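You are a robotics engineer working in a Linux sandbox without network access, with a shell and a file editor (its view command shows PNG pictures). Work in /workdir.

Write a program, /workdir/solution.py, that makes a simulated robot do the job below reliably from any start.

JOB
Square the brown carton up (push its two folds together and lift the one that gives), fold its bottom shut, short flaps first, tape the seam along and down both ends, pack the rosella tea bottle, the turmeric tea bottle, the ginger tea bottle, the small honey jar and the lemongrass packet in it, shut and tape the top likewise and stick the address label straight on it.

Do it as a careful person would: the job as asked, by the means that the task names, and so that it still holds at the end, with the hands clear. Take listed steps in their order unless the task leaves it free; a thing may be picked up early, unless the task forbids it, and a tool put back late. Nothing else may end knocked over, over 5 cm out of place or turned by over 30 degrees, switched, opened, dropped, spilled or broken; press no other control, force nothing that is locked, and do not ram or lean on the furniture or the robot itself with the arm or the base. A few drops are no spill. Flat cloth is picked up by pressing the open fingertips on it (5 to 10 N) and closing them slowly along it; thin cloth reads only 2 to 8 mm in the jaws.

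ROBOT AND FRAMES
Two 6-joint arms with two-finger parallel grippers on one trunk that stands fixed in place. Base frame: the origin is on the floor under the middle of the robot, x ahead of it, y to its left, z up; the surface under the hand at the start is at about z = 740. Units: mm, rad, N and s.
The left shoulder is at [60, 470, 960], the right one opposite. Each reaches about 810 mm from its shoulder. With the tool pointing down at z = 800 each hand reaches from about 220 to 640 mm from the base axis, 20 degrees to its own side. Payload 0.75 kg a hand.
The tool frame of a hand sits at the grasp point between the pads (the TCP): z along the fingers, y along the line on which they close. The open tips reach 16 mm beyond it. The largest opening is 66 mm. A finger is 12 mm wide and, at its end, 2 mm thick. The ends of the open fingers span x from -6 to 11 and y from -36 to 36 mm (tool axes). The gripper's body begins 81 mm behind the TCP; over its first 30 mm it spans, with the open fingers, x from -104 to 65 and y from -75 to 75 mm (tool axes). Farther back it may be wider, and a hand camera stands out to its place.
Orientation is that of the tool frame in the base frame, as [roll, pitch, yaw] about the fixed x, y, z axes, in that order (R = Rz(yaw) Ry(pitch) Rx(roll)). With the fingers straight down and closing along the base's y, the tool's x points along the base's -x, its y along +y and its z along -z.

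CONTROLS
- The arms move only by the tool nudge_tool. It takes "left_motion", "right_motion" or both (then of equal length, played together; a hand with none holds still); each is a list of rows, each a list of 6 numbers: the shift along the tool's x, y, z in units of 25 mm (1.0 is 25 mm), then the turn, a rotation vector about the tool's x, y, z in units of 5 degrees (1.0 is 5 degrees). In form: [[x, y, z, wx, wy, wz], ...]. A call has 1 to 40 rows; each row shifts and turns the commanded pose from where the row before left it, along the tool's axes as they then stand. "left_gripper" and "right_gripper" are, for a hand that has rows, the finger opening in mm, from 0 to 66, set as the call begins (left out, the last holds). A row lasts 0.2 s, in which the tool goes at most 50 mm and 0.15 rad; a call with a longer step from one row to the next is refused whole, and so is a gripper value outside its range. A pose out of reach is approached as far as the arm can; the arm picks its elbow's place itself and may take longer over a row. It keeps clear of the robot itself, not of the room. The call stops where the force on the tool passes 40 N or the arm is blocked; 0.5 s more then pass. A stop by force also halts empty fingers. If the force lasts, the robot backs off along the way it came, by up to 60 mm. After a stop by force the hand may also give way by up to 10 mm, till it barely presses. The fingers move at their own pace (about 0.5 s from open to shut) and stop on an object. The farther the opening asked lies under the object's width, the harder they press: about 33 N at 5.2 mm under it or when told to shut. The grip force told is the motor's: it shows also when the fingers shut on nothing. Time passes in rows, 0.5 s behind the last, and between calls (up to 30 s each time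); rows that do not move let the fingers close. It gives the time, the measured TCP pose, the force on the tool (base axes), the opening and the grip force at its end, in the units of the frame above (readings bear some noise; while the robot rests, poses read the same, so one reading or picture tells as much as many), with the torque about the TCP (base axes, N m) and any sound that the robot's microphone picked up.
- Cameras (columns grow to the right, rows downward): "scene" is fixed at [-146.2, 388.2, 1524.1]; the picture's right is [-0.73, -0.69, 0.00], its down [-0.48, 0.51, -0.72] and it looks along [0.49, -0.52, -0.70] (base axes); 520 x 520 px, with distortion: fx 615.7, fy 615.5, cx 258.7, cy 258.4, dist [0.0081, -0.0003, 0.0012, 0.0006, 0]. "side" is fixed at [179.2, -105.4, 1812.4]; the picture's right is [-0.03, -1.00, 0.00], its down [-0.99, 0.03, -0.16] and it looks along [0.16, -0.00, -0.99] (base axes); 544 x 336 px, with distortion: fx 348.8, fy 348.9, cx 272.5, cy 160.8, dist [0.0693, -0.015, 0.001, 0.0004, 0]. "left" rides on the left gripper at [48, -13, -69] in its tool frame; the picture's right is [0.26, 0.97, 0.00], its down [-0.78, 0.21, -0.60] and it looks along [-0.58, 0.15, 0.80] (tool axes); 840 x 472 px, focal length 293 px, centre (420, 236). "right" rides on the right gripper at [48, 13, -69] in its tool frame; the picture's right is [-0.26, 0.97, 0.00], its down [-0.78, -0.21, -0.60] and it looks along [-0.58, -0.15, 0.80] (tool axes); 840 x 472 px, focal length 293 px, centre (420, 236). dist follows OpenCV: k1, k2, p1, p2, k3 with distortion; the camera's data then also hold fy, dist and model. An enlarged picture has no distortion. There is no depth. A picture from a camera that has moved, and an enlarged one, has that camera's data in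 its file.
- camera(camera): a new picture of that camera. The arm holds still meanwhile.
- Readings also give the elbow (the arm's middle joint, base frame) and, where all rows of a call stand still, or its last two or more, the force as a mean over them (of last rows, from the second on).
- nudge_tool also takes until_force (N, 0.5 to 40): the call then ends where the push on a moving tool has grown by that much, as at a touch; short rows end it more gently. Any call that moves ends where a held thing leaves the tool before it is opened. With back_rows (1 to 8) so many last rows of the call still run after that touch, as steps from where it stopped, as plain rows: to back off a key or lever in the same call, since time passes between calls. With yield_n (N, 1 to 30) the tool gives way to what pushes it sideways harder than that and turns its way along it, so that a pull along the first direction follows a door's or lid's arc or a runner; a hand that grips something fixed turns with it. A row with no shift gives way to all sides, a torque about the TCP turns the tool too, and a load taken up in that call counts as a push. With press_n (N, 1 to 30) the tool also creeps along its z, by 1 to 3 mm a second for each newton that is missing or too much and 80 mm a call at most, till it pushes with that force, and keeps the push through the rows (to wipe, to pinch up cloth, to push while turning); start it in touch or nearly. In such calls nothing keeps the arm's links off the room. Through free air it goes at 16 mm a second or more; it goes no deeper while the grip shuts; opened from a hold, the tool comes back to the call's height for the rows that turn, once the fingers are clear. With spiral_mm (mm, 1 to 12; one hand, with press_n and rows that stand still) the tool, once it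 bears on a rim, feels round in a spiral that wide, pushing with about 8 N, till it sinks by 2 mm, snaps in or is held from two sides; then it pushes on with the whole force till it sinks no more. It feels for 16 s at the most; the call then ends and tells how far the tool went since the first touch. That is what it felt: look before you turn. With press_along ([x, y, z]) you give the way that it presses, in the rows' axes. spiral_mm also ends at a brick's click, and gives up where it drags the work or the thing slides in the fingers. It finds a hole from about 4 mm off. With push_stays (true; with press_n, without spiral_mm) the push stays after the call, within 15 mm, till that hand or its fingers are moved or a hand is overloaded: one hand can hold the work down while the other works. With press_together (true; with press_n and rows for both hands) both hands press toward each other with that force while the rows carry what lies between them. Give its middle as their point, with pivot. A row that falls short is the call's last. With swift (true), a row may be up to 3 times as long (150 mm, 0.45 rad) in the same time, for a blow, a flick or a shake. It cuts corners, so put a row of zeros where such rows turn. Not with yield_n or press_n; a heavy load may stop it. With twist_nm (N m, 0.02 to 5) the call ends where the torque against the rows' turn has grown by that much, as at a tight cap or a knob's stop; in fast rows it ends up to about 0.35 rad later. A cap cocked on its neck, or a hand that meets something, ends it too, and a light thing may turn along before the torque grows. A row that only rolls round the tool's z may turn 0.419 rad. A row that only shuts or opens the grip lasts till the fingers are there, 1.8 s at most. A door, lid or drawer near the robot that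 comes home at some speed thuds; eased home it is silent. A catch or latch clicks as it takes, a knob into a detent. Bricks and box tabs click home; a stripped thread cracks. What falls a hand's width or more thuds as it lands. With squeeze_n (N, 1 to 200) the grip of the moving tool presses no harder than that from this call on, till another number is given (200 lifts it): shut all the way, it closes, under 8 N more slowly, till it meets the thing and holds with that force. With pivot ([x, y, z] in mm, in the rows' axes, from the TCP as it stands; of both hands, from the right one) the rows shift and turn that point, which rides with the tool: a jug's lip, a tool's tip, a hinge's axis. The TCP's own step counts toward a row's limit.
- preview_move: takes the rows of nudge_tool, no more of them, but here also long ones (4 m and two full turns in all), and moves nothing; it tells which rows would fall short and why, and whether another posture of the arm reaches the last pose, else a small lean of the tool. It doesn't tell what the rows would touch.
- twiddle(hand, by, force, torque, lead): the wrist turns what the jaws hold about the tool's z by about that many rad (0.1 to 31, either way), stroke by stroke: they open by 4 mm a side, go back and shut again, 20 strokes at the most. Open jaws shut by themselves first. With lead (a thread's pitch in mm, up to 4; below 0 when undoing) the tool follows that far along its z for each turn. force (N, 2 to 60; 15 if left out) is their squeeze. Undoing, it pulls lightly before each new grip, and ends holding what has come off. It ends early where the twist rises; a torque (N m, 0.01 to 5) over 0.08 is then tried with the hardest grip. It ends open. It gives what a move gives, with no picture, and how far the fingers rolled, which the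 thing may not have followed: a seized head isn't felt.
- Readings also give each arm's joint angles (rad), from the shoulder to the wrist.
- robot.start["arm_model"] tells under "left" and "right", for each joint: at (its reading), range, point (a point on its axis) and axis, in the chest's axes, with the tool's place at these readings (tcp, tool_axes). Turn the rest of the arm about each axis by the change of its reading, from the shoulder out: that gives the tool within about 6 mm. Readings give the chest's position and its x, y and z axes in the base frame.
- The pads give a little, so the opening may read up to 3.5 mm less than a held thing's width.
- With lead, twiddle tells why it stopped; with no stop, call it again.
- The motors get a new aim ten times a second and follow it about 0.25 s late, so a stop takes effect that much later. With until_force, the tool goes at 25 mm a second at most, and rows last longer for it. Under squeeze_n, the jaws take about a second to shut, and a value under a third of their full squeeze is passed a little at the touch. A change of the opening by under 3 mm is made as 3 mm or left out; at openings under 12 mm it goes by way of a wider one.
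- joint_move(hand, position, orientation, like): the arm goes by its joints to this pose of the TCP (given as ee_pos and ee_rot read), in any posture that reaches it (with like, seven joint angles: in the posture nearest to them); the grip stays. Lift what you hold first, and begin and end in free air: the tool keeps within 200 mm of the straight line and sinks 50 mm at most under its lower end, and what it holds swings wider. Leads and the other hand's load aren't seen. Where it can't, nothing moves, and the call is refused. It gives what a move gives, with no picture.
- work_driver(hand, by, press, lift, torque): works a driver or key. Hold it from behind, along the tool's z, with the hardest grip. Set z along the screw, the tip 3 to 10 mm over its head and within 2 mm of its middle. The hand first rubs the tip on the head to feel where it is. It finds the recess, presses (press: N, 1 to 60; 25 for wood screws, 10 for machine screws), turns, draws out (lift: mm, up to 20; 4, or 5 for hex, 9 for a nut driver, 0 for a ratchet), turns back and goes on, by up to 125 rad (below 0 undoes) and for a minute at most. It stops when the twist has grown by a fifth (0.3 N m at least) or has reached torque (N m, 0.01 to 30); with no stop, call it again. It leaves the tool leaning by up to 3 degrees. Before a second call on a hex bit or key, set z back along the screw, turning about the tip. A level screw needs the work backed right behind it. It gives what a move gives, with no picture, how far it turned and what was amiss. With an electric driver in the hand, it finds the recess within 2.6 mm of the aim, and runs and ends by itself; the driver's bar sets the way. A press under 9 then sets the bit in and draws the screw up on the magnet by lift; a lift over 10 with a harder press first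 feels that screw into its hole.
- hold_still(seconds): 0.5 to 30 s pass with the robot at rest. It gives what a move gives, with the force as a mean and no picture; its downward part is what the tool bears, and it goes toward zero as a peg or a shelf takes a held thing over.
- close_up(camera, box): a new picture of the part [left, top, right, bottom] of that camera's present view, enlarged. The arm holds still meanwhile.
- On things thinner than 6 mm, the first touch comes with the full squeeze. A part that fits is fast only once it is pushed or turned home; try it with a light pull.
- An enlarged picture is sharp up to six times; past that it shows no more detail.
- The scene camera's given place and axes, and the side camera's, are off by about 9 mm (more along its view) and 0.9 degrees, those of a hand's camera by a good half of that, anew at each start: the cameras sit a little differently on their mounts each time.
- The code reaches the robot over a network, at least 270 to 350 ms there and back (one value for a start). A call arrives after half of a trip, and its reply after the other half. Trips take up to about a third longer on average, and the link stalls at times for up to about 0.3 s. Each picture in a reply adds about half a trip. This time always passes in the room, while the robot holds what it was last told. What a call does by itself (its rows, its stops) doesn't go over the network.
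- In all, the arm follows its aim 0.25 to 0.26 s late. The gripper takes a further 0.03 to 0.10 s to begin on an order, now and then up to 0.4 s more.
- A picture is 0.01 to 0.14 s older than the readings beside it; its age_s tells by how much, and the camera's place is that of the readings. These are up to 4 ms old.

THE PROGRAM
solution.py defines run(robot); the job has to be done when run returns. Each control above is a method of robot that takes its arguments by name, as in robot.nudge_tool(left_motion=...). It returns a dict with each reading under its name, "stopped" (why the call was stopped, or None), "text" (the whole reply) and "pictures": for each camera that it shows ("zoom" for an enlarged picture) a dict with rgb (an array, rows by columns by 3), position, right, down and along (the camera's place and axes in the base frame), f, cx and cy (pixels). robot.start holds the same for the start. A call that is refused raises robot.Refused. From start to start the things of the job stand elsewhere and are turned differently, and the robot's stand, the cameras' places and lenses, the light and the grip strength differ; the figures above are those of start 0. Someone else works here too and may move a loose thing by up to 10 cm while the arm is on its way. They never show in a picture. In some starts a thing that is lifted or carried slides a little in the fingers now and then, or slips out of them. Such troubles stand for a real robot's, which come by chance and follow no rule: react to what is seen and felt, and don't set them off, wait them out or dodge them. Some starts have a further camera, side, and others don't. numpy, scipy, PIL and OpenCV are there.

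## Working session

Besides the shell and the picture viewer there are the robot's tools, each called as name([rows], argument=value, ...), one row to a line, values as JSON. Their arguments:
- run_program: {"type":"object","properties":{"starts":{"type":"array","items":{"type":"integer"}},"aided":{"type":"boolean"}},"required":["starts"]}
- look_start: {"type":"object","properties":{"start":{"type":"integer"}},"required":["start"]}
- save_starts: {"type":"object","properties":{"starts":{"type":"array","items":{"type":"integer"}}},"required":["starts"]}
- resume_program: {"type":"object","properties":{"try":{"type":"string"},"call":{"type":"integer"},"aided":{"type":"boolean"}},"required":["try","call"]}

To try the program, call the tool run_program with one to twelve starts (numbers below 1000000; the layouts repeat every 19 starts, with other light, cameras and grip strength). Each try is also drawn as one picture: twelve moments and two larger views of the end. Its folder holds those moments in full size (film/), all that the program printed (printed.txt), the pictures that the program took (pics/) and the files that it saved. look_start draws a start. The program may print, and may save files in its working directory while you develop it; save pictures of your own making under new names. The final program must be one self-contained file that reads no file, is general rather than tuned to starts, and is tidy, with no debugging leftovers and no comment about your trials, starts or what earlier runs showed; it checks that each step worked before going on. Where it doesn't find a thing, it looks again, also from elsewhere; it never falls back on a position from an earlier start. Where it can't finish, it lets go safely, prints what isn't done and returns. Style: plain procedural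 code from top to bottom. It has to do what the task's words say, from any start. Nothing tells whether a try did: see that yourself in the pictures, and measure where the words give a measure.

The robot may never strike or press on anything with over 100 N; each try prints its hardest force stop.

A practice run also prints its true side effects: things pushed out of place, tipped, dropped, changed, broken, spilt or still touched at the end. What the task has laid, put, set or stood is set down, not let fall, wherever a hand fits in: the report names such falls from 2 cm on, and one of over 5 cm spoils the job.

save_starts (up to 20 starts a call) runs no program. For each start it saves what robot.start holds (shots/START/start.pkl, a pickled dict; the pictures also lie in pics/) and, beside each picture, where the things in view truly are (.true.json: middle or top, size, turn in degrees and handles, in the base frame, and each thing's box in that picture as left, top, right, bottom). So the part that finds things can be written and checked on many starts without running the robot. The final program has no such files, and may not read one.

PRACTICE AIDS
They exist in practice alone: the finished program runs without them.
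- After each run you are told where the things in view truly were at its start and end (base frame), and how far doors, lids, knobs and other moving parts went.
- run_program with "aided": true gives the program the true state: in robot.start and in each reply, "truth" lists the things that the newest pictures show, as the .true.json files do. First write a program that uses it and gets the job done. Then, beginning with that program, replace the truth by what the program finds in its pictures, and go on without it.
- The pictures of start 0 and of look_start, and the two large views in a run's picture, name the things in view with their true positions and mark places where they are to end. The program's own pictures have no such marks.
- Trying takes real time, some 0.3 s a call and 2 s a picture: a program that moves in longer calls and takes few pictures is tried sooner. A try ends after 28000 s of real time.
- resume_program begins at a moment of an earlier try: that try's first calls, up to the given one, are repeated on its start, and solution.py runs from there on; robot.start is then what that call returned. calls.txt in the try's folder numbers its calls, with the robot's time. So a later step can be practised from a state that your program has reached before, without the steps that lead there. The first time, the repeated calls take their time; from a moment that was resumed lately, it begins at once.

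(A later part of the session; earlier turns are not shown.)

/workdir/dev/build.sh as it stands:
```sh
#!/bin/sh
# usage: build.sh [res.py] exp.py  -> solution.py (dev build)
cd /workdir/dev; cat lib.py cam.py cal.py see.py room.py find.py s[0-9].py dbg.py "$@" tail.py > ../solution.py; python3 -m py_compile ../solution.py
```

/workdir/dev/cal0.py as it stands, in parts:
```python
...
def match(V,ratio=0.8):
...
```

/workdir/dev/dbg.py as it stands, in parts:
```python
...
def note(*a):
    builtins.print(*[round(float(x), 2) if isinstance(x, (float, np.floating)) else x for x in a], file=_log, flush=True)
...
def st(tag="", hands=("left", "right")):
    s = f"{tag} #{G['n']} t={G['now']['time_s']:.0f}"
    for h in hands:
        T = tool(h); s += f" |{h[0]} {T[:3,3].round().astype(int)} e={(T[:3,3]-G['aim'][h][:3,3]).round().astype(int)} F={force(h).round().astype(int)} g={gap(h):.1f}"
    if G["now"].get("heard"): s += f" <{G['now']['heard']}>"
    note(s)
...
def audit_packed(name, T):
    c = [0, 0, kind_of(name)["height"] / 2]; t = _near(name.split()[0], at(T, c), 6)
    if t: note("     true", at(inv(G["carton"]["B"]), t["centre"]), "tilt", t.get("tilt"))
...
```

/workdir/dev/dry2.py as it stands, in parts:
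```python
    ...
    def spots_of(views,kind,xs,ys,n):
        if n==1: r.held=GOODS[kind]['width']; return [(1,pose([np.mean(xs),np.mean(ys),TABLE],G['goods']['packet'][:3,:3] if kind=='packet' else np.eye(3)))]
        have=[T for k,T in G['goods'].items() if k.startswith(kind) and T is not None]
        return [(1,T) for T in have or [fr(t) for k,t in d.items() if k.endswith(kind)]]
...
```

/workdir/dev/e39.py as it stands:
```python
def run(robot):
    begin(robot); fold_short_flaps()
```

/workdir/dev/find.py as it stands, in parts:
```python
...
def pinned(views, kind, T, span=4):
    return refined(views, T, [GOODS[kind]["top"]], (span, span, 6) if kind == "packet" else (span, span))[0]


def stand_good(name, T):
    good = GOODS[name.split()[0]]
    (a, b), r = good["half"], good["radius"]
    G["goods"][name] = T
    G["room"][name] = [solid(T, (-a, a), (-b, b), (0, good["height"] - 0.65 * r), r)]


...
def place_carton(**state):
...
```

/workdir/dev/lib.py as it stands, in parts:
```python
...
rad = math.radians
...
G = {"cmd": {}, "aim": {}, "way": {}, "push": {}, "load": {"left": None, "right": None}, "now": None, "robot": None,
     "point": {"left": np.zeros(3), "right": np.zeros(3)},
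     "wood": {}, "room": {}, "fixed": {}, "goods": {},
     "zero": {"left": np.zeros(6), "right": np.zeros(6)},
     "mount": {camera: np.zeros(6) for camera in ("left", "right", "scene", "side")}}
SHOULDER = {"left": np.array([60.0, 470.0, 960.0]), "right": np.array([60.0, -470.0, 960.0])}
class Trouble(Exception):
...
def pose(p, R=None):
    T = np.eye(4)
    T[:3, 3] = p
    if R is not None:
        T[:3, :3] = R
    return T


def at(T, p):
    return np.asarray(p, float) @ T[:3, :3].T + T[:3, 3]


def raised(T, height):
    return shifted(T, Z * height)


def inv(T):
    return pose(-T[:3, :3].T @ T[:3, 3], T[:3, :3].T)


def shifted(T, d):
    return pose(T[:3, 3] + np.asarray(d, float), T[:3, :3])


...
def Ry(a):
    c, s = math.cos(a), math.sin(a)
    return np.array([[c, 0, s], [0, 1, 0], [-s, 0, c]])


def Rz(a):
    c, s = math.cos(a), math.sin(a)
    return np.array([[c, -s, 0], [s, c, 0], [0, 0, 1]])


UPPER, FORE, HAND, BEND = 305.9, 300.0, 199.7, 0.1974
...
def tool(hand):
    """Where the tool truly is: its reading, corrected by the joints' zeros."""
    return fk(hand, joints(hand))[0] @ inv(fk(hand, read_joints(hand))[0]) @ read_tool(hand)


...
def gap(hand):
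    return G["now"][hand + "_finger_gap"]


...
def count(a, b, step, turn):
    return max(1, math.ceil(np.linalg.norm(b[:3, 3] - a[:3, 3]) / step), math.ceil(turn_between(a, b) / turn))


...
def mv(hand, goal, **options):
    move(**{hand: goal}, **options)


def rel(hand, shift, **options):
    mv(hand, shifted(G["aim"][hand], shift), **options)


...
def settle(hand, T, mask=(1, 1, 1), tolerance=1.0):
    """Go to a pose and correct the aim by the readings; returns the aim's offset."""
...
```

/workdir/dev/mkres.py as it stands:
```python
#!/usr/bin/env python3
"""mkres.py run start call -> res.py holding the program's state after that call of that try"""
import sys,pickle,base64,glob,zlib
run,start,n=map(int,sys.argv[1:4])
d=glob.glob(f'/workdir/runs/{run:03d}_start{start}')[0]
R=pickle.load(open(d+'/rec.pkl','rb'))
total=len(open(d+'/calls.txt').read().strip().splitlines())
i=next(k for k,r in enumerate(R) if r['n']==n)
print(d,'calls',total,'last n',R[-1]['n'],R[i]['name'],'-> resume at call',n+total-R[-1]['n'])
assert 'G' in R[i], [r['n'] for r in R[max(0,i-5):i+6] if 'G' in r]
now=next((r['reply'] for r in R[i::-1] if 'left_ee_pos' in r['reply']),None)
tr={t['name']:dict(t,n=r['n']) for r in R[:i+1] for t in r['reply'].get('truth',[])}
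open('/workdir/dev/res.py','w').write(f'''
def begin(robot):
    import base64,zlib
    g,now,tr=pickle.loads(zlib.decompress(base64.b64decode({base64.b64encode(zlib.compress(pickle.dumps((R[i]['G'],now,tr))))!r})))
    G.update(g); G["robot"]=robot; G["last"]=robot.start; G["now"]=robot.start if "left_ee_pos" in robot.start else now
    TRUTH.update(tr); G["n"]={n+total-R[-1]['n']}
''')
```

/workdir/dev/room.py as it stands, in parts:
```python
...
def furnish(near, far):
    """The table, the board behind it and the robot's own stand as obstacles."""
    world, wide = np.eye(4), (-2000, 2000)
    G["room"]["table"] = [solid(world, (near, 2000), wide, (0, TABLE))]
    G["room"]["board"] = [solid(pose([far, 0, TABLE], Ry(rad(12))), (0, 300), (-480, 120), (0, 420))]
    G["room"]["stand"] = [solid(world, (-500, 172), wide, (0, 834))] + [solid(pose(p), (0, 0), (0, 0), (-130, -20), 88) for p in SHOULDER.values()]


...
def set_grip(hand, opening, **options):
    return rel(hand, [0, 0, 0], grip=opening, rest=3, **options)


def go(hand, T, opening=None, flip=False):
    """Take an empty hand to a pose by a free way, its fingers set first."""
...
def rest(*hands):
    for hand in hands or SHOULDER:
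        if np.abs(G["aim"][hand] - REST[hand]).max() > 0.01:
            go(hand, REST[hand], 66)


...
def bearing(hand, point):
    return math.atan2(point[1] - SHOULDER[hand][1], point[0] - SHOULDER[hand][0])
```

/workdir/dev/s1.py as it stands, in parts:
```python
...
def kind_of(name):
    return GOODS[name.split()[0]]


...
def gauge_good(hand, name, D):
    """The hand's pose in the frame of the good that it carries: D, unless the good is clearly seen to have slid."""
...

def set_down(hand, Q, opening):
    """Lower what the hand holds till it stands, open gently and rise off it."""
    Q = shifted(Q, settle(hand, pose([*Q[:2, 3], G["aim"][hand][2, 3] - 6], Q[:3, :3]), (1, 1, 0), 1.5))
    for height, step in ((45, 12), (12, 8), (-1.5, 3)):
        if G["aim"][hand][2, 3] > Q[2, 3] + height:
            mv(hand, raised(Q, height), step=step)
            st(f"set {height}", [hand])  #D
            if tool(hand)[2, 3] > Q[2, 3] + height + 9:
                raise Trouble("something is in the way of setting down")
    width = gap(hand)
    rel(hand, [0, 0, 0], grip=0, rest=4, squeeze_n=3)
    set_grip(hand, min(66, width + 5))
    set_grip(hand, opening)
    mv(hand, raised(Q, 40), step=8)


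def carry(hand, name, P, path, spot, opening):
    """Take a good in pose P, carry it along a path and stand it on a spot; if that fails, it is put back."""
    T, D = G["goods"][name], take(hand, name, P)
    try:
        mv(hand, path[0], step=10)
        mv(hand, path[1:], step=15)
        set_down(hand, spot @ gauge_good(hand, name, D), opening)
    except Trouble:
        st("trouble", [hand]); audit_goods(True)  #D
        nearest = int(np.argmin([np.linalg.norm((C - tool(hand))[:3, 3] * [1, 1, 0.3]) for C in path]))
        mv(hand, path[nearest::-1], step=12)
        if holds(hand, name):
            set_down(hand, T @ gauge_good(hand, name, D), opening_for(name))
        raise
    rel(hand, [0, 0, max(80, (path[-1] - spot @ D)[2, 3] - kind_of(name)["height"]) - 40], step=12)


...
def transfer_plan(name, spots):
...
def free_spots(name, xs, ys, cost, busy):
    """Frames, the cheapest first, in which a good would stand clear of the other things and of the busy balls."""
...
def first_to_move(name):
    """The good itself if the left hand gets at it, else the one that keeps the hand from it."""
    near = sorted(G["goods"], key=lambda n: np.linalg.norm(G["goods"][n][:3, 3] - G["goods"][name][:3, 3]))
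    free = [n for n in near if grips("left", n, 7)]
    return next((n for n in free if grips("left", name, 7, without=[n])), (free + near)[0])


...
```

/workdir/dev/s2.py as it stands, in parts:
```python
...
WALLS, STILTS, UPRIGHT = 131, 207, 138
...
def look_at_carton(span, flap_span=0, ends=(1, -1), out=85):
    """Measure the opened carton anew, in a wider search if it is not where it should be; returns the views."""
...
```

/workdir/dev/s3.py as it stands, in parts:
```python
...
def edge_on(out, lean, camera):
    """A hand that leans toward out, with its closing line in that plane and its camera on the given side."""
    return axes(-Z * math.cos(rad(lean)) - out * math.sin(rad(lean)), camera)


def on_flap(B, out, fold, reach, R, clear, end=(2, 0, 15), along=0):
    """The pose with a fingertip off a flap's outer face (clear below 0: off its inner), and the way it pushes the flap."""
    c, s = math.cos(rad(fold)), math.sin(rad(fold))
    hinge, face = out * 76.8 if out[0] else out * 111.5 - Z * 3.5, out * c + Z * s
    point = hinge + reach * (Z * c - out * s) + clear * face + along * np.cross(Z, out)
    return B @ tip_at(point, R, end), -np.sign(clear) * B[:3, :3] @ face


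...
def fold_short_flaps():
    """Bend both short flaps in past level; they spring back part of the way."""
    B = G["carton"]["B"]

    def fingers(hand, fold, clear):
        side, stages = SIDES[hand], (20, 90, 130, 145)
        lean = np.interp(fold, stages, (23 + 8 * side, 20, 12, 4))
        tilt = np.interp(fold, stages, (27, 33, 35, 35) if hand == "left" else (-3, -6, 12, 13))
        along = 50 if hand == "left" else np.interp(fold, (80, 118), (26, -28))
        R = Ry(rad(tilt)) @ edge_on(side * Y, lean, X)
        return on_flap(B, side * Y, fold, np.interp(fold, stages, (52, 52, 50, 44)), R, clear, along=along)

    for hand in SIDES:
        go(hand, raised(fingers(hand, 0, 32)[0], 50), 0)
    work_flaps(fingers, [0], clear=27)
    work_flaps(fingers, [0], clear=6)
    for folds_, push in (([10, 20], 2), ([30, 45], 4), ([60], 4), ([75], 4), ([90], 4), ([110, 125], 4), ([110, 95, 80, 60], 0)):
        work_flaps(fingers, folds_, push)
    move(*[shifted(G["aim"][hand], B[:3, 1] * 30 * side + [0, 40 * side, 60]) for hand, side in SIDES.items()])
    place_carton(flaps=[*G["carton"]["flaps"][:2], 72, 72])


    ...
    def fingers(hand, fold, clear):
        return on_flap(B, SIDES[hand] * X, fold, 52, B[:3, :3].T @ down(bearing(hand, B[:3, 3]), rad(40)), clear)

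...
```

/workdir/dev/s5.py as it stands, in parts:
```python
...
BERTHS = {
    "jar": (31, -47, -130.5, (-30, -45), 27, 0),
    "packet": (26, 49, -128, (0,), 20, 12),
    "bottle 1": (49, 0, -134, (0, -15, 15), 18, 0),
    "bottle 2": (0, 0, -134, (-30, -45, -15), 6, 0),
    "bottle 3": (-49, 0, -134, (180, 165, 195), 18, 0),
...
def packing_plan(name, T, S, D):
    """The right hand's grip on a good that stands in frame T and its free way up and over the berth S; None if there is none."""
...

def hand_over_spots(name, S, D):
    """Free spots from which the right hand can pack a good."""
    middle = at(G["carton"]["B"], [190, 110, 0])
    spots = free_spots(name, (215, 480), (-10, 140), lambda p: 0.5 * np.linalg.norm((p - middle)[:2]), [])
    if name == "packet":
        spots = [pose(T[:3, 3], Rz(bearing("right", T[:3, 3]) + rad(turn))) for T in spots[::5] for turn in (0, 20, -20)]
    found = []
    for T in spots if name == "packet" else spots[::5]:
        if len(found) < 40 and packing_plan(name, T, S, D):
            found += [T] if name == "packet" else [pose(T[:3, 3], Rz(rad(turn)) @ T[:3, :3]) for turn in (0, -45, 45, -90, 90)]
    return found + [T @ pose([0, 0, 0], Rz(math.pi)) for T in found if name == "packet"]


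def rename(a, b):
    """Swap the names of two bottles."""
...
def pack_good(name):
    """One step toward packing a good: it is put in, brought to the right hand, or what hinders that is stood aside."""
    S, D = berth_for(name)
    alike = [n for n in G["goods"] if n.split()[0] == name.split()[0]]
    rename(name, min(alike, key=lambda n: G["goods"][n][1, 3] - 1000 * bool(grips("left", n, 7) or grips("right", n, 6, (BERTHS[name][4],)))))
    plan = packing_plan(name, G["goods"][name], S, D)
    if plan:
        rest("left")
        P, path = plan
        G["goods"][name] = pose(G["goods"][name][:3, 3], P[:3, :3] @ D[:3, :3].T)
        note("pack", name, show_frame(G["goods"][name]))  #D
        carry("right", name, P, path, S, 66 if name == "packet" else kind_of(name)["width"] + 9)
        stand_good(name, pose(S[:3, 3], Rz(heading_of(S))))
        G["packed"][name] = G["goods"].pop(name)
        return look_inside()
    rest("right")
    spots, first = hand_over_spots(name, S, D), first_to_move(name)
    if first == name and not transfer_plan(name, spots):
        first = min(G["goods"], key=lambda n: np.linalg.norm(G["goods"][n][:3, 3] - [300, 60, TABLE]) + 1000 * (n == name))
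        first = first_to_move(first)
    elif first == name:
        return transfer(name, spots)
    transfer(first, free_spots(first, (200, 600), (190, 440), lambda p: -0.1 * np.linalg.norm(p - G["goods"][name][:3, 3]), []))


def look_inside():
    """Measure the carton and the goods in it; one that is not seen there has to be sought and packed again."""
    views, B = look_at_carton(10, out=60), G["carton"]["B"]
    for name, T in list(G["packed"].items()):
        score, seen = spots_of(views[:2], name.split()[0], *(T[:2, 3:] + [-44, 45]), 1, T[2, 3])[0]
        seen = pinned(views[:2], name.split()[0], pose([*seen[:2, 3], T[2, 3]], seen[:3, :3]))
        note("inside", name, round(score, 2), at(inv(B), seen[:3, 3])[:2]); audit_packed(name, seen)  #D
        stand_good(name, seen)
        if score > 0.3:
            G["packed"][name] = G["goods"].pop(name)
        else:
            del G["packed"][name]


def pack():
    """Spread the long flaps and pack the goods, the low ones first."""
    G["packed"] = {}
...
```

resume_program(try="071_start14", call=303, aided=true)

```text
start 14: the program ran to its end; ended at 590 s after 5 calls; force stops 0; side effects: none; picture: runs/072_start14/film.png
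truly, at the start (base frame, mm): brown carton middle [363.0, -75.0, 742.0], turned -90.0 degrees; rosella tea bottle middle [421.0, 278.0, 795.0], turned 113.0 degrees; brown carton inside top [303.0, -75.0, 818.0], turned -90.0 degrees; turmeric tea bottle middle [247.0, 180.0, 795.0], turned -92.0 degrees; ginger tea bottle middle [251.0, 255.0, 795.0], turned -106.0 degrees; small honey jar middle [316.0, 140.0, 772.0], turned 88.0 degrees; lemongrass packet middle [334.0, 259.0, 770.0], turned 87.0 degrees; address label middle [478.0, 175.0, 815.0], turned -90.0 degrees; brown carton left wall middle [363.0, -40.0, 748.0], turned to 2.0 degrees (shut 90.0, open 0.0); brown carton left bottom flap middle [263.0, -40.0, 748.0], turned to 0.0 degrees (shut 90.0, open 0.0); brown carton front bottom flap middle [259.0, -75.0, 742.0], turned to 0.0 degrees (shut 90.0, open 0.0); brown carton left top flap middle [463.0, -40.0, 748.0], turned to 0.0 degrees (shut 90.0, open 0.0); brown carton front top flap middle [467.0, -75.0, 742.0], turned to 0.0 degrees (shut 90.0, open 0.0); brown carton back wall middle [363.0, -225.0, 751.0], turned to 178.0 degrees (shut 90.0, open 0.0); brown carton back bottom flap middle [259.0, -225.0, 751.0], turned to 0.0 degrees (shut 90.0, open 0.0); brown carton back top flap middle [467.0, -225.0, 751.0], turned to 0.0 degrees (shut 90.0, open 0.0)
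truly, at the end (base frame, mm): brown carton middle [310.0, -224.0, 881.0], turned -22.0 degrees; rosella tea bottle middle [421.0, 278.0, 795.0], turned 113.0 degrees; brown carton inside top [339.0, -153.0, 941.0], turned -22.0 degrees; turmeric tea bottle middle [247.0, 180.0, 795.0], turned -92.0 degrees; ginger tea bottle middle [251.0, 255.0, 795.0], turned -106.0 degrees; small honey jar middle [362.0, 149.0, 772.0], turned 88.0 degrees; lemongrass packet middle [334.0, 259.0, 770.0], turned 87.0 degrees; address label middle [478.0, 175.0, 815.0], turned -90.0 degrees; brown carton right bottom flap middle [454.0, -201.0, 981.0], turned to 0.0 degrees (shut 90.0, open 0.0); brown carton left bottom flap middle [247.0, -116.0, 981.0], turned to 0.0 degrees (shut 90.0, open 0.0); brown carton back bottom flap middle [390.0, -93.0, 985.0], turned to -0.0 degrees (shut 90.0, open 0.0); brown carton front bottom flap middle [310.0, -224.0, 985.0], turned to 0.3 degrees (shut 90.0, open 0.0); brown carton left wall middle [247.0, -116.0, 881.0], turned to 80.4 degrees (shut 90.0, open 0.0); brown carton right wall middle [454.0, -201.0, 881.0], turned to 80.4 degrees (shut 90.0, open 0.0); brown carton back wall middle [390.0, -93.0, 881.0], turned to 99.6 degrees (shut 90.0, open 0.0); brown carton left top flap middle [247.0, -116.0, 782.0], turned to 0.0 degrees (shut 90.0, open 0.0)
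truly, parts that move: brown carton left wall turns from 90 (shut) to 0 (open) degrees: 2 at the start, 2 to 135 on the way, 80.4 at the end; brown carton left bottom flap turns from 90 (shut) to 0 (open) degrees: 0 at the start, 0 to 0 on the way, 0 at the end; brown carton front bottom flap turns from 90 (shut) to 0 (open) degrees: 0 at the start, 0 to 0.3 on the way, 0.3 at the end; brown carton left top flap turns from 90 (shut) to 0 (open) degrees: 0 at the start, 0 to 0 on the way, 0 at the end; brown carton front top flap turns from 90 (shut) to 0 (open) degrees: 0 at the start, 0 to 3.3 on the way, 2 at the end; brown carton back wall turns from 90 (shut) to 0 (open) degrees: 178 at the start, 45 to 178 on the way, 99.6 at the end; brown carton back bottom flap turns from 90 (shut) to 0 (open) degrees: 0 at the start, -10.5 to 0 on the way, -0 at the end; brown carton back top flap turns from 90 (shut) to 0 (open) degrees: 0 at the start, -0.5 to 0 on the way, -0.5 at the end
```

```bash
cd /workdir/dev; ./lg 72 14 | cut -c1-250
```

```text
## 072_start14
CRASH ['go(hand, raised(fingers(hand, 0, 32)[0], 50), 0)', 'raise Trouble(f"the {hand} hand cannot reach {np.round(T[:3, 3])}")', '<run_path>.Trouble: the right hand cannot reach [500. -194. 1060.]'] None
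END 308 590
```

```bash
cd /workdir/dev; cat > t13.py <<'E'
exec(open('kp.py').read())
furnish(185,600)
for depth,zz in ((STILTS,207),):
 for wx in (355,375,400):
  B=pose([wx,-160,740+zz],Rz(rad(68))); place_carton(B=B,shear=0,flaps=[0,0,0,0],depth=depth)
  for x in (-32,10,26):
    out=[]
    for lean,tilt in ((15,-3),(8,-3),(2,-3),(8,-12),(2,-12),(15,-20)):
      R=Ry(rad(tilt))@edge_on(-Y,lean,X)
      T=on_flap(B,-Y,0,52,R,32,along=x)[0]
      out.append([round(np.linalg.norm(at(raised(T,h),[0,0,-HAND])-SHOULDER['right'])) for h in (0,50)])
    print(wx,x,out)
E
python3 t13.py
```

```text
355 -32 [[557, 581], [543, 568], [531, 556], [520, 545], [507, 533], [516, 540]]
355 10 [[585, 607], [572, 595], [560, 584], [547, 571], [535, 559], [540, 564]]
355 26 [[596, 618], [583, 606], [571, 595], [558, 581], [545, 570], [551, 573]]
375 -32 [[574, 597], [560, 584], [547, 571], [537, 561], [523, 548], [533, 556]]
375 10 [[601, 623], [588, 610], [575, 599], [563, 587], [550, 574], [557, 580]]
375 26 [[612, 634], [599, 621], [587, 610], [574, 597], [561, 585], [567, 589]]
400 -32 [[595, 617], [580, 603], [567, 591], [558, 581], [544, 568], [554, 577]]
400 10 [[622, 643], [608, 630], [595, 618], [584, 607], [571, 594], [579, 601]]
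400 26 [[633, 654], [619, 641], [606, 629], [595, 617], [581, 604], [589, 610]]
```

```bash
cd /workdir/dev; cat > ed.py <<'E'
def sub(f,a,b,n=1):
    s=open(f).read(); assert s.count(a)>=1,(f,a[:80]); open(f,'w').write(s.replace(a,b,n))
def fn(f,name,new):
    """replace a top-level function (new='' deletes it)"""
    import re
    s=open(f).read(); m=re.search(r'^def '+name+r'\(.*?(?=^\S|\Z)',s[s.index('def '+name+'('):],re.S|re.M)
    i=s.index('def '+name+'('); body=re.match(r'def .*?\n(?:(?:[ ].*)?\n)*',s[i:]).group(0)
    tail='\n\n' if i+len(body)<len(s) else ''
    open(f,'w').write(s[:i]+(new.strip('\n')+'\n'+tail if new else '')+s[i+len(body):])
E
python3 - <<'E'
from ed import *
sub('s3.py','(23 + 8 * side, 20, 12, 4))','(20 + 11 * side, 20, 12, 4))')
sub('s3.py','else (-3, -6, 12, 13))','else (-20, -8, 12, 13))')
sub('s3.py','go(hand, raised(fingers(hand, 0, 32)[0], 50), 0)','go(hand, raised(fingers(hand, 0, 32)[0], 30), 0)')
E
cat dry2.py | head -70; cat dryx.py
```

```text
#!/usr/bin/env python3
"""dry2.py layouts...: kinematic dry run of ../solution.py, finders replaced by the truth"""
import sys,pickle,os,time,numpy as np
sys.path.insert(0,'/workdir/dev')
from lay import things
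os.makedirs('/tmp/dry'+sys.argv[1],exist_ok=True); os.chdir('/tmp/dry'+sys.argv[1])
NEAR={1:280,7:240,10:260,11:230,13:270}
def one(s):
    M={}; exec(compile(open('/workdir/solution.py').read(),'solution.py','exec'),M); globals().update({k:v for k,v in M.items() if k not in('things','os','time','sys')})
    d=things(s); s0=pickle.load(open(f'/workdir/shots/{s}/start.pkl','rb'))
    class R:
        class Refused(Exception): pass
        def __init__(s):
            s.now={k:v for k,v in s0.items() if k!='pictures'}; s.start=dict(s.now)
            s.T={h:pose(s.now[h+'_ee_pos'],Rot.from_euler('xyz',s.now[h+'_ee_rot']).as_matrix()) for h in SHOULDER}
            s.q={h:np.delete(np.array(s.now[h+'_joint angles']),2) for h in SHOULDER}
        def reply(s,dt):
            r=s.now=dict(s.now,stopped=None); r['time_s']+=dt
            for h in SHOULDER:
                T=fk(h,s.q[h])[0]; r[h+'_ee_pos']=list(T[:3,3]); r[h+'_ee_rot']=list(Rot.from_matrix(T[:3,:3]).as_euler('xyz')); r[h+'_joint angles']=list(np.insert(s.q[h],2,0))
            return r
        def nudge_tool(s,**k):
            for h in SHOULDER:
                for row in k.get(h+'_motion',[]):
                    n=len(k[h+'_motion']); row=np.array(row)
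                    if np.linalg.norm(row[:3])>2 or np.linalg.norm(row[3:])*rad(5)>0.15: note('DRY: row too long',row)
                    s.T[h]=s.T[h]@pose(row[:3]*25,Rot.from_rotvec(row[3:]*rad(5)).as_matrix())
                    q=follow(h,[s.T[h]],s.q[h],0)
                    if q is None: note('DRY: unreachable',h,s.T[h][:3,3].round())
                    else: s.q[h]=q[0]
                if h+'_gripper' in k:
                    g=k[h+'_gripper']
                    if g==0 and k.get('squeeze_n',200)>=20 and 'held' in s.__dict__ and s.held: g=s.held; s.held=None
                    elif g==0 and s.now[h+'_finger_gap'] not in (66,) and k.get('squeeze_n') in (3,6,12,200): g=min(s.now[h+'_finger_gap'],3) if k['squeeze_n']!=3 else s.now[h+'_finger_gap']
                    s.now[h+'_finger_gap']=g
            return s.reply(1+0.2*n)
        def joint_move(s,hand,position,orientation,like):
            s.T[hand]=pose(position,Rot.from_euler('xyz',orientation).as_matrix()); s.q[hand]=np.delete(like,2); return s.reply(3)
        def hold_still(s,seconds): return s.reply(seconds)
    r=R()
    M['lag']=lambda *a:np.zeros(6); M['give']=lambda *a:np.zeros(6)
    def calibrate():
        near=NEAR.get(s,185); G['table']={'near':near,'left':420,'far':max(600,d['address label']['centre'][0]+110)}; furnish(near,G['table']['far']); G['room']['unknown']=[]; rest(); return []
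    M['calibrate']=calibrate; M['views_of']=lambda *a,**k:[]; M['picture']=lambda *a,**k:{}; M['close_view']=lambda *a,**k:{}; M['keep']=lambda *a:0
    M['fit_frame']=M['audit_goods']=M['audit_carton']=M['cs']=M['st']=lambda *a,**k:0
    M['chart']=lambda views,c,p:np.zeros(p.shape[:2],np.float32); M['refined']=lambda v,T,*a,**k:(T,0.9)
    def fr(t,dy=0): return pose([*t['centre'][:2],TABLE],Rz(rad(t['yaw']+dy)))
    def places(values,points,shapes,yaws=(0,),number=1,allowed=1):
        c=shapes[0][0]
        if c==(0,-75): return [(1,G['flat'] if 'flat' in G else fr(d.get('brown carton',{'centre':[460 if s==1 else 420,-150 if s==1 else -250],'yaw':-90}),90))]
        if c==(36,8.5): return [(1,fr(d.get('blue tape gun',{'centre':[NEAR.get(s,185)+200,-490],'yaw':10})))]
        return [(1,fr(d['address label'],90))]
    M['places']=places
    def spots_of(views,kind,xs,ys,n):
        if n==1: r.held=GOODS[kind]['width']; return [(1,pose([np.mean(xs),np.mean(ys),TABLE],G['goods']['packet'][:3,:3] if kind=='packet' else np.eye(3)))]
        have=[T for k,T in G['goods'].items() if k.startswith(kind) and T is not None]
        return [(1,T) for T in have or [fr(t) for k,t in d.items() if k.endswith(kind)]]
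    M['spots_of']=spots_of; M['fit_carton']=lambda *a:0.5
    if os.path.exists('/workdir/dev/dryx.py'): exec(open('/workdir/dev/dryx.py').read(),dict(globals(),M=M,r=r,d=d,s=s))
    t=time.time(); M['run'](r); print('##',s,'cpu %.0f'%(time.time()-t)); print(''.join(l for l in open('log.txt') if not l.startswith(('flat ','gun ','label ','bottle [','jar [','packet [','last look'))).replace('  ',' '),end='')
for s in map(int,sys.argv[1:]): one(s)
for k in ('audit_gun','spy','audit_held','audit_packed','audit_label','audit_roller'): M[k]=lambda *a:0
M['KEPT'].append({})
M['fit']=lambda v,m,spans,*a,**k:(np.zeros(len(spans)),0.6)
_g=M['grip_gun']
def gg(turn): r.held=22; _g(turn)
M['grip_gun']=gg
_p=M['places']
def pl(values,points,shapes,*a,**k):
    if shapes[0][0]==(-88,-17): return [(1,G['gun'])]
    if shapes[0][0]==(36,8.5) and 'gun' in G: return [(1,shifted(G['gun'],[0,0,-29]))]
    return _p(values,points,shapes,*a,**k)
M['places']=pl
_r=M['roll']
M['roll']=lambda *a,**k:(_r(*a,**k),'rip snap')[1]
M['tape_shares']=lambda v:[1,1,1] if G['step']!=5 else [0,0,0]
def sp(views,kind,xs,ys,n,floor=None,_s=M['spots_of']):
    if floor is not None: return [(1,pose([np.mean(xs),np.mean(ys),TABLE],G['packed']['packet'][:3,:3] if kind=='packet' else np.eye(3)))]
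    return _s(views,kind,xs,ys,n)
M['spots_of']=sp
M['views_of']=lambda *a,**k:[{}]
M['note']=lambda *a,_n=M['note']: None if a and str(a[0]) in('roll','gauge','held','handle','inside','==','peak','plan','standing room','berth','pack') else _n(*a)
```

```bash
cd /workdir/dev; python3 - <<'E'
from ed import *
fn('s1.py','set_down','''
def set_down(hand, Q, opening, aside=(0, 0, 0)):
    """Lower what the hand holds till it stands, open gently and rise off it; above a rim's height it keeps aside."""
    Q = shifted(Q, settle(hand, pose([*(Q[:3, 3] + aside)[:2], G["aim"][hand][2, 3] - 6], Q[:3, :3]), (1, 1, 0), 1.5))
    for height, step in ((122, 12), (116, 4), (45, 12), (12, 8), (-1.5, 3)):
        if G["aim"][hand][2, 3] > Q[2, 3] + height:
            mv(hand, shifted(raised(Q, height), np.multiply(aside, height > 120)), step=step)
            st(f"set {height}", [hand])  #D
            if tool(hand)[2, 3] > Q[2, 3] + height + 11:
                raise Trouble("something is in the way of setting down")
    width = gap(hand)
    rel(hand, [0, 0, 0], grip=0, rest=4, squeeze_n=3)
    set_grip(hand, min(66, width + 5))
    set_grip(hand, opening)
    mv(hand, raised(Q, 40), step=8)
''')
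sub('s1.py','def carry(hand, name, P, path, spot, opening):','def carry(hand, name, P, path, spot, opening, aside=(0, 0, 0)):')
sub('s1.py','set_down(hand, spot @ gauge_good(hand, name, D), opening)','set_down(hand, spot @ gauge_good(hand, name, D), opening, aside)')
sub('s5.py','''        carry("right", name, P, path, S, 66 if name == "packet" else kind_of(name)["width"] + 9)
''','''        inward = -0.3 * BERTHS[name][0] * G["carton"]["B"][:3, 0]
        carry("right", name, P, path, S, 66 if name == "packet" else kind_of(name)["width"] + 9, inward)
''')
fn('s5.py','hand_over_spots','''
def hand_over_spots(name, S, D):
    """Free spots from which the right hand can pack a good, even if that comes to stand a little off."""
    middle, present = at(G["carton"]["B"], [190, 110, 0]), G["goods"][name][:3, 3]
    spots = free_spots(name, (215, 480), (-10, 140), lambda p: 0.5 * np.linalg.norm((p - middle)[:2]) + 30 * (np.linalg.norm(p - present) < 16), [])
    if name == "packet":
        spots = [pose(T[:3, 3], Rz(bearing("right", T[:3, 3]) + rad(turn))) for T in spots[::5] for turn in (0, 20, -20)]
    sure, tight = [], []
    for T in spots if name == "packet" else spots[::5]:
        if len(sure) < 40 and packing_plan(name, T, S, D):
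            found = sure if all(packing_plan(name, shifted(T, d), S, D) for d in ([6, 9, 0], [-6, -6, 0])) else tight
            found += [pose(T[:3, 3], Rz(rad(turn)) @ T[:3, :3]) for turn in ((0, 180) if name == "packet" else (0, -45, 45, -90, 90))]
    return sure, tight
''')
sub('s5.py','''    spots, first = hand_over_spots(name, S, D), first_to_move(name)
    if first == name and not transfer_plan(name, spots):
''','''    (sure, tight), first = hand_over_spots(name, S, D), first_to_move(name)
    spots = next((spots for spots in (sure, tight) if first == name and transfer_plan(name, spots)), None)
    note("spots", len(sure), len(tight), spots is sure)  #D
    if first == name and not spots:
''')
fn('s5.py','look_inside','''
def look_inside():
    """Measure the carton and the goods in it; returns the names of those that are not seen where they were put."""
    before, unseen = G["carton"]["B"], []
    views, B = look_at_carton(10, out=60)[:2], G["carton"]["B"]
    for name, T in G["packed"].items():
        T, kind = B @ inv(before) @ T, name.split()[0]
        spots = spots_of(views, kind, *(T[:2, 3:] + [-70, 71]), 3, T[2, 3])
        score, seen = next(((s, S) for s, S in spots if np.linalg.norm((S - T)[:2, 3]) < 25), (0, T))
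        seen = pose([*seen[:2, 3], T[2, 3]], seen[:3, :3])
        stand_good(name, pinned(views, kind, seen) if score > 0.33 else T)
        G["packed"][name] = G["goods"].pop(name)
        note("inside", name, round(score, 2), at(inv(B), G["packed"][name][:3, 3])[:2]); audit_packed(name, G["packed"][name])  #D
        unseen += [name] * (score < 0.17)
    return unseen
''')
sub('s5.py','''        return look_inside()
    rest("right")''','''        if name in look_inside():
            print(f"The {name.split()[0]} was let go in the carton but is not seen standing there.")
        return
    rest("right")''')
E
./build.sh e0.py && (./dry2.py 14 7 | cut -c1-170 | grep -v '^fold\|^crease\|^clamp\|^set ' & ./dry2.py 1 12 | cut -c1-170 | grep -v '^fold\|^crease\|^clamp\|^set '; wait)
```

```text
The carton is packed, taped and labelled.
## 1 cpu 29
transfer bottle 2 (348,60,-10) -> (515,255,-10) lift 90 lean 0
transfer jar (532,16,161) -> (590,315,116) lift 135 lean 36
spots 35 10 True
transfer jar (590,315,116) -> (335,80,71) lift 135 lean 0
spots 18 52 True
transfer packet (429,115,114) -> (350,95,43) lift 90 lean 0
spots 25 30 True
transfer bottle 1 (373,212,42) -> (350,80,42) lift 30 lean 0
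spots 0 10 False
transfer bottle 2 (515,255,-10) -> (350,50,-55) lift 30 lean 12
spots 15 30 True
transfer bottle 3 (414,282,37) -> (365,80,37) lift 30 lean 0
END 727 1854
The carton is packed, taped and labelled.
## 12 cpu 29
transfer jar (363,49,-85) -> (440,240,-85) lift 135 lean 0
spots 10 15 True
transfer jar (440,240,-85) -> (365,80,-175) lift 135 lean 0
spots 0 8 False
transfer packet (314,230,60) -> (350,80,-118) lift 135 lean 0
spots 40 20 True
transfer bottle 1 (575,13,101) -> (350,65,101) lift 30 lean 36
spots 20 35 True
transfer bottle 2 (276,135,-28) -> (290,65,-118) lift 30 lean 0
spots 40 10 True
transfer bottle 3 (412,148,-67) -> (320,80,-67) lift 30 lean 0
END 713 1818
The carton is packed, taped and labelled.
## 14 cpu 28
transfer jar (316,140,88) -> (260,360,88) lift 90 lean 0
spots 40 20 True
transfer jar (260,360,88) -> (320,95,88) lift 90 lean 0
spots 26 24 True
transfer packet (334,259,87) -> (335,95,64) lift 30 lean 24
spots 40 10 True
transfer bottle 1 (247,180,-92) -> (320,80,-92) lift 30 lean 0
spots 20 35 True
transfer bottle 2 (251,255,-106) -> (290,65,164) lift 30 lean 0
spots 40 10 True
transfer bottle 3 (421,278,113) -> (320,80,113) lift 90 lean 0
END 705 1797
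The carton is packed, taped and labelled.
## 7 cpu 31
transfer bottle 1 (343,58,-72) -> (365,120,-72) lift 30 lean 0
spots 20 10 True
transfer jar (450,105,-12) -> (290,65,-102) lift 135 lean 0
spots 6 10 True
transfer packet (451,286,-63) -> (290,95,48) lift 135 lean 0
spots 40 10 True
transfer bottle 1 (365,120,-72) -> (320,80,-72) lift 30 lean 0
spots 10 30 True
transfer bottle 2 (323,186,-159) -> (290,65,111) lift 30 lean 0
spots 40 10 True
transfer bottle 3 (353,306,105) -> (320,80,105) lift 30 lean 0
END 716 1838
```

```bash
cd /workdir/dev; ./mkres.py 71 14 303; ./build.sh res.py e39.py && grep -c "along = 50" ../solution.py
```

```text
/workdir/runs/071_start14 calls 426 last n 426 close_up -> resume at call 303
1
```

resume_program(try="071_start14", call=303, aided=true)

```text
start 14: the program ran to its end; ended at 617 s after 18 calls; force stops 0; side effects: none; picture: runs/073_start14/film.png
truly, at the start (base frame, mm): brown carton middle [363.0, -75.0, 742.0], turned -90.0 degrees; rosella tea bottle middle [421.0, 278.0, 795.0], turned 113.0 degrees; brown carton inside top [303.0, -75.0, 818.0], turned -90.0 degrees; turmeric tea bottle middle [247.0, 180.0, 795.0], turned -92.0 degrees; ginger tea bottle middle [251.0, 255.0, 795.0], turned -106.0 degrees; small honey jar middle [316.0, 140.0, 772.0], turned 88.0 degrees; lemongrass packet middle [334.0, 259.0, 770.0], turned 87.0 degrees; address label middle [478.0, 175.0, 815.0], turned -90.0 degrees; brown carton left wall middle [363.0, -40.0, 748.0], turned to 2.0 degrees (shut 90.0, open 0.0); brown carton left bottom flap middle [263.0, -40.0, 748.0], turned to 0.0 degrees (shut 90.0, open 0.0); brown carton front bottom flap middle [259.0, -75.0, 742.0], turned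 to 0.0 degrees (shut 90.0, open 0.0); brown carton left top flap middle [463.0, -40.0, 748.0], turned to 0.0 degrees (shut 90.0, open 0.0); brown carton front top flap middle [467.0, -75.0, 742.0], turned to 0.0 degrees (shut 90.0, open 0.0); brown carton back wall middle [363.0, -225.0, 751.0], turned to 178.0 degrees (shut 90.0, open 0.0); brown carton back bottom flap middle [259.0, -225.0, 751.0], turned to 0.0 degrees (shut 90.0, open 0.0); brown carton back top flap middle [467.0, -225.0, 751.0], turned to 0.0 degrees (shut 90.0, open 0.0)
truly, at the end (base frame, mm): brown carton middle [376.0, -247.0, 881.0], turned -18.0 degrees; rosella tea bottle middle [421.0, 278.0, 795.0], turned 113.0 degrees; brown carton inside top [400.0, -174.0, 941.0], turned -18.0 degrees; turmeric tea bottle middle [247.0, 180.0, 795.0], turned -92.0 degrees; ginger tea bottle middle [251.0, 255.0, 795.0], turned -106.0 degrees; small honey jar middle [362.0, 149.0, 772.0], turned 88.0 degrees; lemongrass packet middle [334.0, 259.0, 770.0], turned 87.0 degrees; address label middle [478.0, 175.0, 815.0], turned -90.0 degrees; brown carton right bottom flap middle [475.0, -199.0, 962.0], turned to 60.9 degrees (shut 90.0, open 0.0); brown carton left bottom flap middle [300.0, -141.0, 981.0], turned to 8.8 degrees (shut 90.0, open 0.0); brown carton front bottom flap middle [376.0, -248.0, 985.0], turned to -1.2 degrees (shut 90.0, open 0.0); brown carton back bottom flap middle [425.0, -101.0, 985.0], turned to -0.0 degrees (shut 90.0, open 0.0); brown carton right wall middle [507.0, -209.0, 881.0], turned to 89.7 degrees (shut 90.0, open 0.0); brown carton left wall middle [294.0, -139.0, 881.0], turned to 89.7 degrees (shut 90.0, open 0.0); brown carton back wall middle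 [425.0, -101.0, 881.0], turned to 90.3 degrees (shut 90.0, open 0.0); brown carton right top flap middle [507.0, -209.0, 782.0], turned to 0.0 degrees (shut 90.0, open 0.0)
truly, parts that move: brown carton left wall turns from 90 (shut) to 0 (open) degrees: 2 at the start, 2 to 97 on the way, 89.7 at the end; brown carton left bottom flap turns from 90 (shut) to 0 (open) degrees: 0 at the start, 0 to 23.6 on the way, 8.8 at the end; brown carton front bottom flap turns from 90 (shut) to 0 (open) degrees: 0 at the start, -8.8 to 0.3 on the way, -1.2 at the end; brown carton left top flap turns from 90 (shut) to 0 (open) degrees: 0 at the start, 0 to 0 on the way, 0 at the end; brown carton front top flap turns from 90 (shut) to 0 (open) degrees: 0 at the start, 0 to 0 on the way, 0 at the end; brown carton back wall turns from 90 (shut) to 0 (open) degrees: 178 at the start, 83 to 178 on the way, 90.3 at the end; brown carton back bottom flap turns from 90 (shut) to 0 (open) degrees: 0 at the start, 0 to 0 on the way, -0 at the end; brown carton back top flap turns from 90 (shut) to 0 (open) degrees: 0 at the start, 0 to 0 on the way, 0 at the end
```

```bash
cd /workdir/dev; ./lg 73 14 | cut -c1-190
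```

```text
## 073_start14
fold 0 behind [0. 1.] #312 t=599 |l [202 -144 1008] e=[0 0 0] F=[0 -2 3] g=0.0 |r [493 -196 1010] e=[0 -1 2] F=[11 5 2] g=0.0
 C=[316 -226 881] -21.6/90 lw=80 rw=80
fold 0 behind [2. 2.] #313 t=600 |l [220 -152 1007] e=[-2 0 -1] F=[-3 14 -3] g=0.0 |r [474 -190 1010] e=[1 -3 1] F=[11 6 2] g=0.0
 C=[315 -228 881] -21.6/90 lw=81 rw=81
fold 20 behind [9. 4.] #314 t=602 |l [231 -163 1005] e=[-11 -2 0] F=[-6 15 0] g=0.0 |r [455 -182 1008] e=[3 -3 1] F=[13 4 2] g=0.0
 C=[324 -236 881] -19.6/90 lb=11 lw=88 rb=16 rw=88
fold 45 behind [9. 8.] #315 t=604 |l [242 -173 991] e=[-20 -5 -3] F=[-9 16 0] g=0.0 |r [443 -177 997] e=[7 -7 2] F=[2 -3 3] g=0.0
 C=[343 -242 881] -17.6/90 fb=-2 lb=14 lw=97 rb=38 rw=97
fold 60 behind [8. 9.] #316 t=606 |l [240 -179 980] e=[-30 -8 -4] F=[-10 12 2] g=0.0 |r [438 -175 989] e=[9 -8 4] F=[5 -2 7] g=0.0
 C=[348 -243 881] -15.6/90 fb=-6 lb=12 lw=97 rb=52 rw=97
fold 75 behind [6. 8.] #317 t=607 |l [240 -185 970] e=[-36 -12 -2] F=[-10 13 3] g=0.0 |r [434 -171 978] e=[9 -7 5] F=[1 -4 9] g=0.0
 C=[349 -245 881] -14.6/90 fb=-7 lb=15 lw=95 rb=66 rw=95
fold 90 behind [1. 13.] #318 t=609 |l [236 -187 959] e=[-43 -13 1] F=[-7 0 10] g=0.0 |r [430 -177 973] e=[12 -1 13] F=[15 7 22] g=0.0
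 C=[346 -252 881] -14.6/90 fb=-9 lb=20 lw=95 rb=73 rw=95
fold 125 behind [2. 4.] #319 t=611 |l [231 -187 954] e=[-41 -17 24] F=[-1 -15 24] g=0.0 |r [411 -208 935] e=[0 4 4] F=[-4 0 6] g=0.0
 C=[334 -263 881] -18.6/90 lb=24 lw=93 rb=116 rw=93
fold 60 behind [1. -0.] #320 t=616 |l [269 -170 984] e=[-1 1 0] F=[5 -19 0] g=0.0 |r [429 -167 985] e=[0 0 0] F=[10 6 1] g=0.0
 C=[382 -248 881] -17.6/90 lb=9 lw=90 rb=61 rw=90
END 321 617
```

```bash
cd /workdir/dev; python3 - <<'E'
from ed import *
sub('s3.py','''        tilt = np.interp(fold, stages, (27, 33, 35, 35) if hand == "left" else (-20, -8, 12, 13))
        along = 50 if hand == "left" else np.interp(fold, (80, 118), (26, -28))
''','''        tilt = np.interp(fold, stages, (27, 30, 33, 33) if hand == "left" else (-12, -2, 12, 13))
        along = 32 + skew / 4 if hand == "left" else np.interp(fold, (90, 120), (skew * 3 / 4 - 32, -28))
''')
sub('s3.py','''    """Bend both short flaps in past level; they spring back part of the way."""
    B = G["carton"]["B"]
''','''    """Bend both short flaps in past level, askew enough to squeeze the open tube square; they spring back part of the way."""
    B, skew = G["carton"]["B"], 36 * (G["carton"]["depth"] == STILTS)
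''')
E
./build.sh res.py e39.py && echo ok
```

```text
ok
```

resume_program(try="071_start14", call=303, aided=true)

```text
start 14: the program ran to its end; ended at 617 s after 18 calls; force stops 0; side effects: none; picture: runs/074_start14/film.png
truly, at the start (base frame, mm): brown carton middle [363.0, -75.0, 742.0], turned -90.0 degrees; rosella tea bottle middle [421.0, 278.0, 795.0], turned 113.0 degrees; brown carton inside top [303.0, -75.0, 818.0], turned -90.0 degrees; turmeric tea bottle middle [247.0, 180.0, 795.0], turned -92.0 degrees; ginger tea bottle middle [251.0, 255.0, 795.0], turned -106.0 degrees; small honey jar middle [316.0, 140.0, 772.0], turned 88.0 degrees; lemongrass packet middle [334.0, 259.0, 770.0], turned 87.0 degrees; address label middle [478.0, 175.0, 815.0], turned -90.0 degrees; brown carton left wall middle [363.0, -40.0, 748.0], turned to 2.0 degrees (shut 90.0, open 0.0); brown carton left bottom flap middle [263.0, -40.0, 748.0], turned to 0.0 degrees (shut 90.0, open 0.0); brown carton front bottom flap middle [259.0, -75.0, 742.0], turned to 0.0 degrees (shut 90.0, open 0.0); brown carton left top flap middle [463.0, -40.0, 748.0], turned to 0.0 degrees (shut 90.0, open 0.0); brown carton front top flap middle [467.0, -75.0, 742.0], turned to 0.0 degrees (shut 90.0, open 0.0); brown carton back wall middle [363.0, -225.0, 751.0], turned to 178.0 degrees (shut 90.0, open 0.0); brown carton back bottom flap middle [259.0, -225.0, 751.0], turned to 0.0 degrees (shut 90.0, open 0.0); brown carton back top flap middle [467.0, -225.0, 751.0], turned to 0.0 degrees (shut 90.0, open 0.0)
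truly, at the end (base frame, mm): brown carton middle [314.0, -234.0, 881.0], turned -22.0 degrees; rosella tea bottle middle [421.0, 278.0, 795.0], turned 113.0 degrees; brown carton inside top [343.0, -163.0, 941.0], turned -22.0 degrees; turmeric tea bottle middle [247.0, 180.0, 795.0], turned -92.0 degrees; ginger tea bottle middle [251.0, 255.0, 795.0], turned -106.0 degrees; small honey jar middle [362.0, 149.0, 772.0], turned 88.0 degrees; lemongrass packet middle [334.0, 259.0, 770.0], turned 87.0 degrees; address label middle [478.0, 175.0, 815.0], turned -90.0 degrees; brown carton left bottom flap middle [276.0, -137.0, 955.0], turned to 71.9 degrees (shut 90.0, open 0.0); brown carton right bottom flap middle [418.0, -192.0, 958.0], turned to 67.1 degrees (shut 90.0, open 0.0); brown carton front bottom flap middle [314.0, -235.0, 985.0], turned to -1.4 degrees (shut 90.0, open 0.0); brown carton back bottom flap middle [379.0, -93.0, 985.0], turned to -1.5 degrees (shut 90.0, open 0.0); brown carton left wall middle [243.0, -122.0, 881.0], turned to 87.4 degrees (shut 90.0, open 0.0); brown carton right wall middle [450.0, -206.0, 881.0], turned to 87.4 degrees (shut 90.0, open 0.0); brown carton back wall middle [378.0, -94.0, 881.0], turned to 92.6 degrees (shut 90.0, open 0.0); brown carton left top flap middle [243.0, -122.0, 782.0], turned to 0.0 degrees (shut 90.0, open 0.0)
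truly, parts that move: brown carton left wall turns from 90 (shut) to 0 (open) degrees: 2 at the start, 2 to 90.6 on the way, 87.4 at the end; brown carton left bottom flap turns from 90 (shut) to 0 (open) degrees: 0 at the start, 0 to 135 on the way, 71.9 at the end; brown carton front bottom flap turns from 90 (shut) to 0 (open) degrees: 0 at the start, -3.3 to 0.3 on the way, -1.4 at the end; brown carton left top flap turns from 90 (shut) to 0 (open) degrees: 0 at the start, 0 to 0 on the way, 0 at the end; brown carton front top flap turns from 90 (shut) to 0 (open) degrees: 0 at the start, 0 to 0 on the way, 0 at the end; brown carton back wall turns from 90 (shut) to 0 (open) degrees: 178 at the start, 89.4 to 178 on the way, 92.6 at the end; brown carton back bottom flap turns from 90 (shut) to 0 (open) degrees: 0 at the start, -2.6 to 0 on the way, -1.5 at the end; brown carton back top flap turns from 90 (shut) to 0 (open) degrees: 0 at the start, 0 to 0 on the way, 0 at the end
```

```bash
cd /workdir/dev; ./lg 74 14 | cut -c1-190
```

```text
## 074_start14
fold 0 behind [0. 1.] #312 t=599 |l [206 -136 1008] e=[-1 0 0] F=[0 -1 3] g=0.0 |r [481 -223 1011] e=[0 0 2] F=[12 5 2] g=0.0
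 C=[316 -226 881] -21.6/90 lw=80 rw=80
fold 0 behind [1. 1.] #313 t=601 |l [225 -143 1007] e=[-1 1 -1] F=[-2 13 -3] g=0.0 |r [463 -215 1011] e=[1 -1 1] F=[11 5 2] g=0.0
 C=[316 -227 881] -21.6/90 lw=80 rw=80
fold 20 behind [8. 7.] #314 t=603 |l [235 -154 1005] e=[-11 -2 -1] F=[-6 16 0] g=0.0 |r [446 -210 1009] e=[5 -5 2] F=[13 4 2] g=0.0
 C=[320 -234 881] -20.6/90 lb=12 lw=84 rb=14 rw=84
fold 45 behind [5. 6.] #315 t=604 |l [252 -163 992] e=[-12 -4 -3] F=[-9 15 0] g=0.0 |r [431 -202 997] e=[6 -4 2] F=[1 -3 3] g=0.0
 C=[320 -235 881] -19.6/90 lb=42 lw=85 rb=37 rw=85
fold 60 behind [5. 4.] #316 t=606 |l [260 -167 983] e=[-13 -4 -1] F=[-8 15 3] g=0.0 |r [422 -197 987] e=[4 -4 2] F=[0 -4 5] g=0.0
 C=[320 -235 881] -19.6/90 bb=-3 fb=-3 lb=58 lw=85 rb=54 rw=85
fold 75 behind [4. 3.] #317 t=608 |l [268 -169 974] e=[-11 -4 2] F=[-7 16 6] g=0.0 |r [417 -196 975] e=[4 -4 2] F=[-2 -4 5] g=0.0
 C=[323 -236 881] -19.6/90 bb=-2 fb=-3 lb=73 lw=87 rb=71 rw=87
fold 90 behind [-5. -2.] #318 t=609 |l [271 -169 953] e=[-11 -3 -5] F=[-6 15 2] g=0.0 |r [416 -194 958] e=[4 -4 -2] F=[-5 -5 3] g=0.0
 C=[325 -237 881] -19.6/90 lb=102 lw=88 rb=92 rw=88
fold 125 behind [-6. -1.] #319 t=611 |l [270 -164 925] e=[-5 -2 -4] F=[1 -3 6] g=0.0 |r [412 -212 930] e=[1 0 -1] F=[-7 -3 2] g=0.0
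 C=[320 -244 881] -23.6/90 lb=135 lw=91 rb=128 rw=91
fold 60 behind [-0. 1.] #320 t=615 |l [274 -163 984] e=[1 0 0] F=[5 -17 0] g=0.0 |r [418 -194 986] e=[0 0 1] F=[9 6 1] g=0.0
 C=[320 -236 881] -21.6/90 lb=74 lw=87 rb=67 rw=87
END 321 617
```

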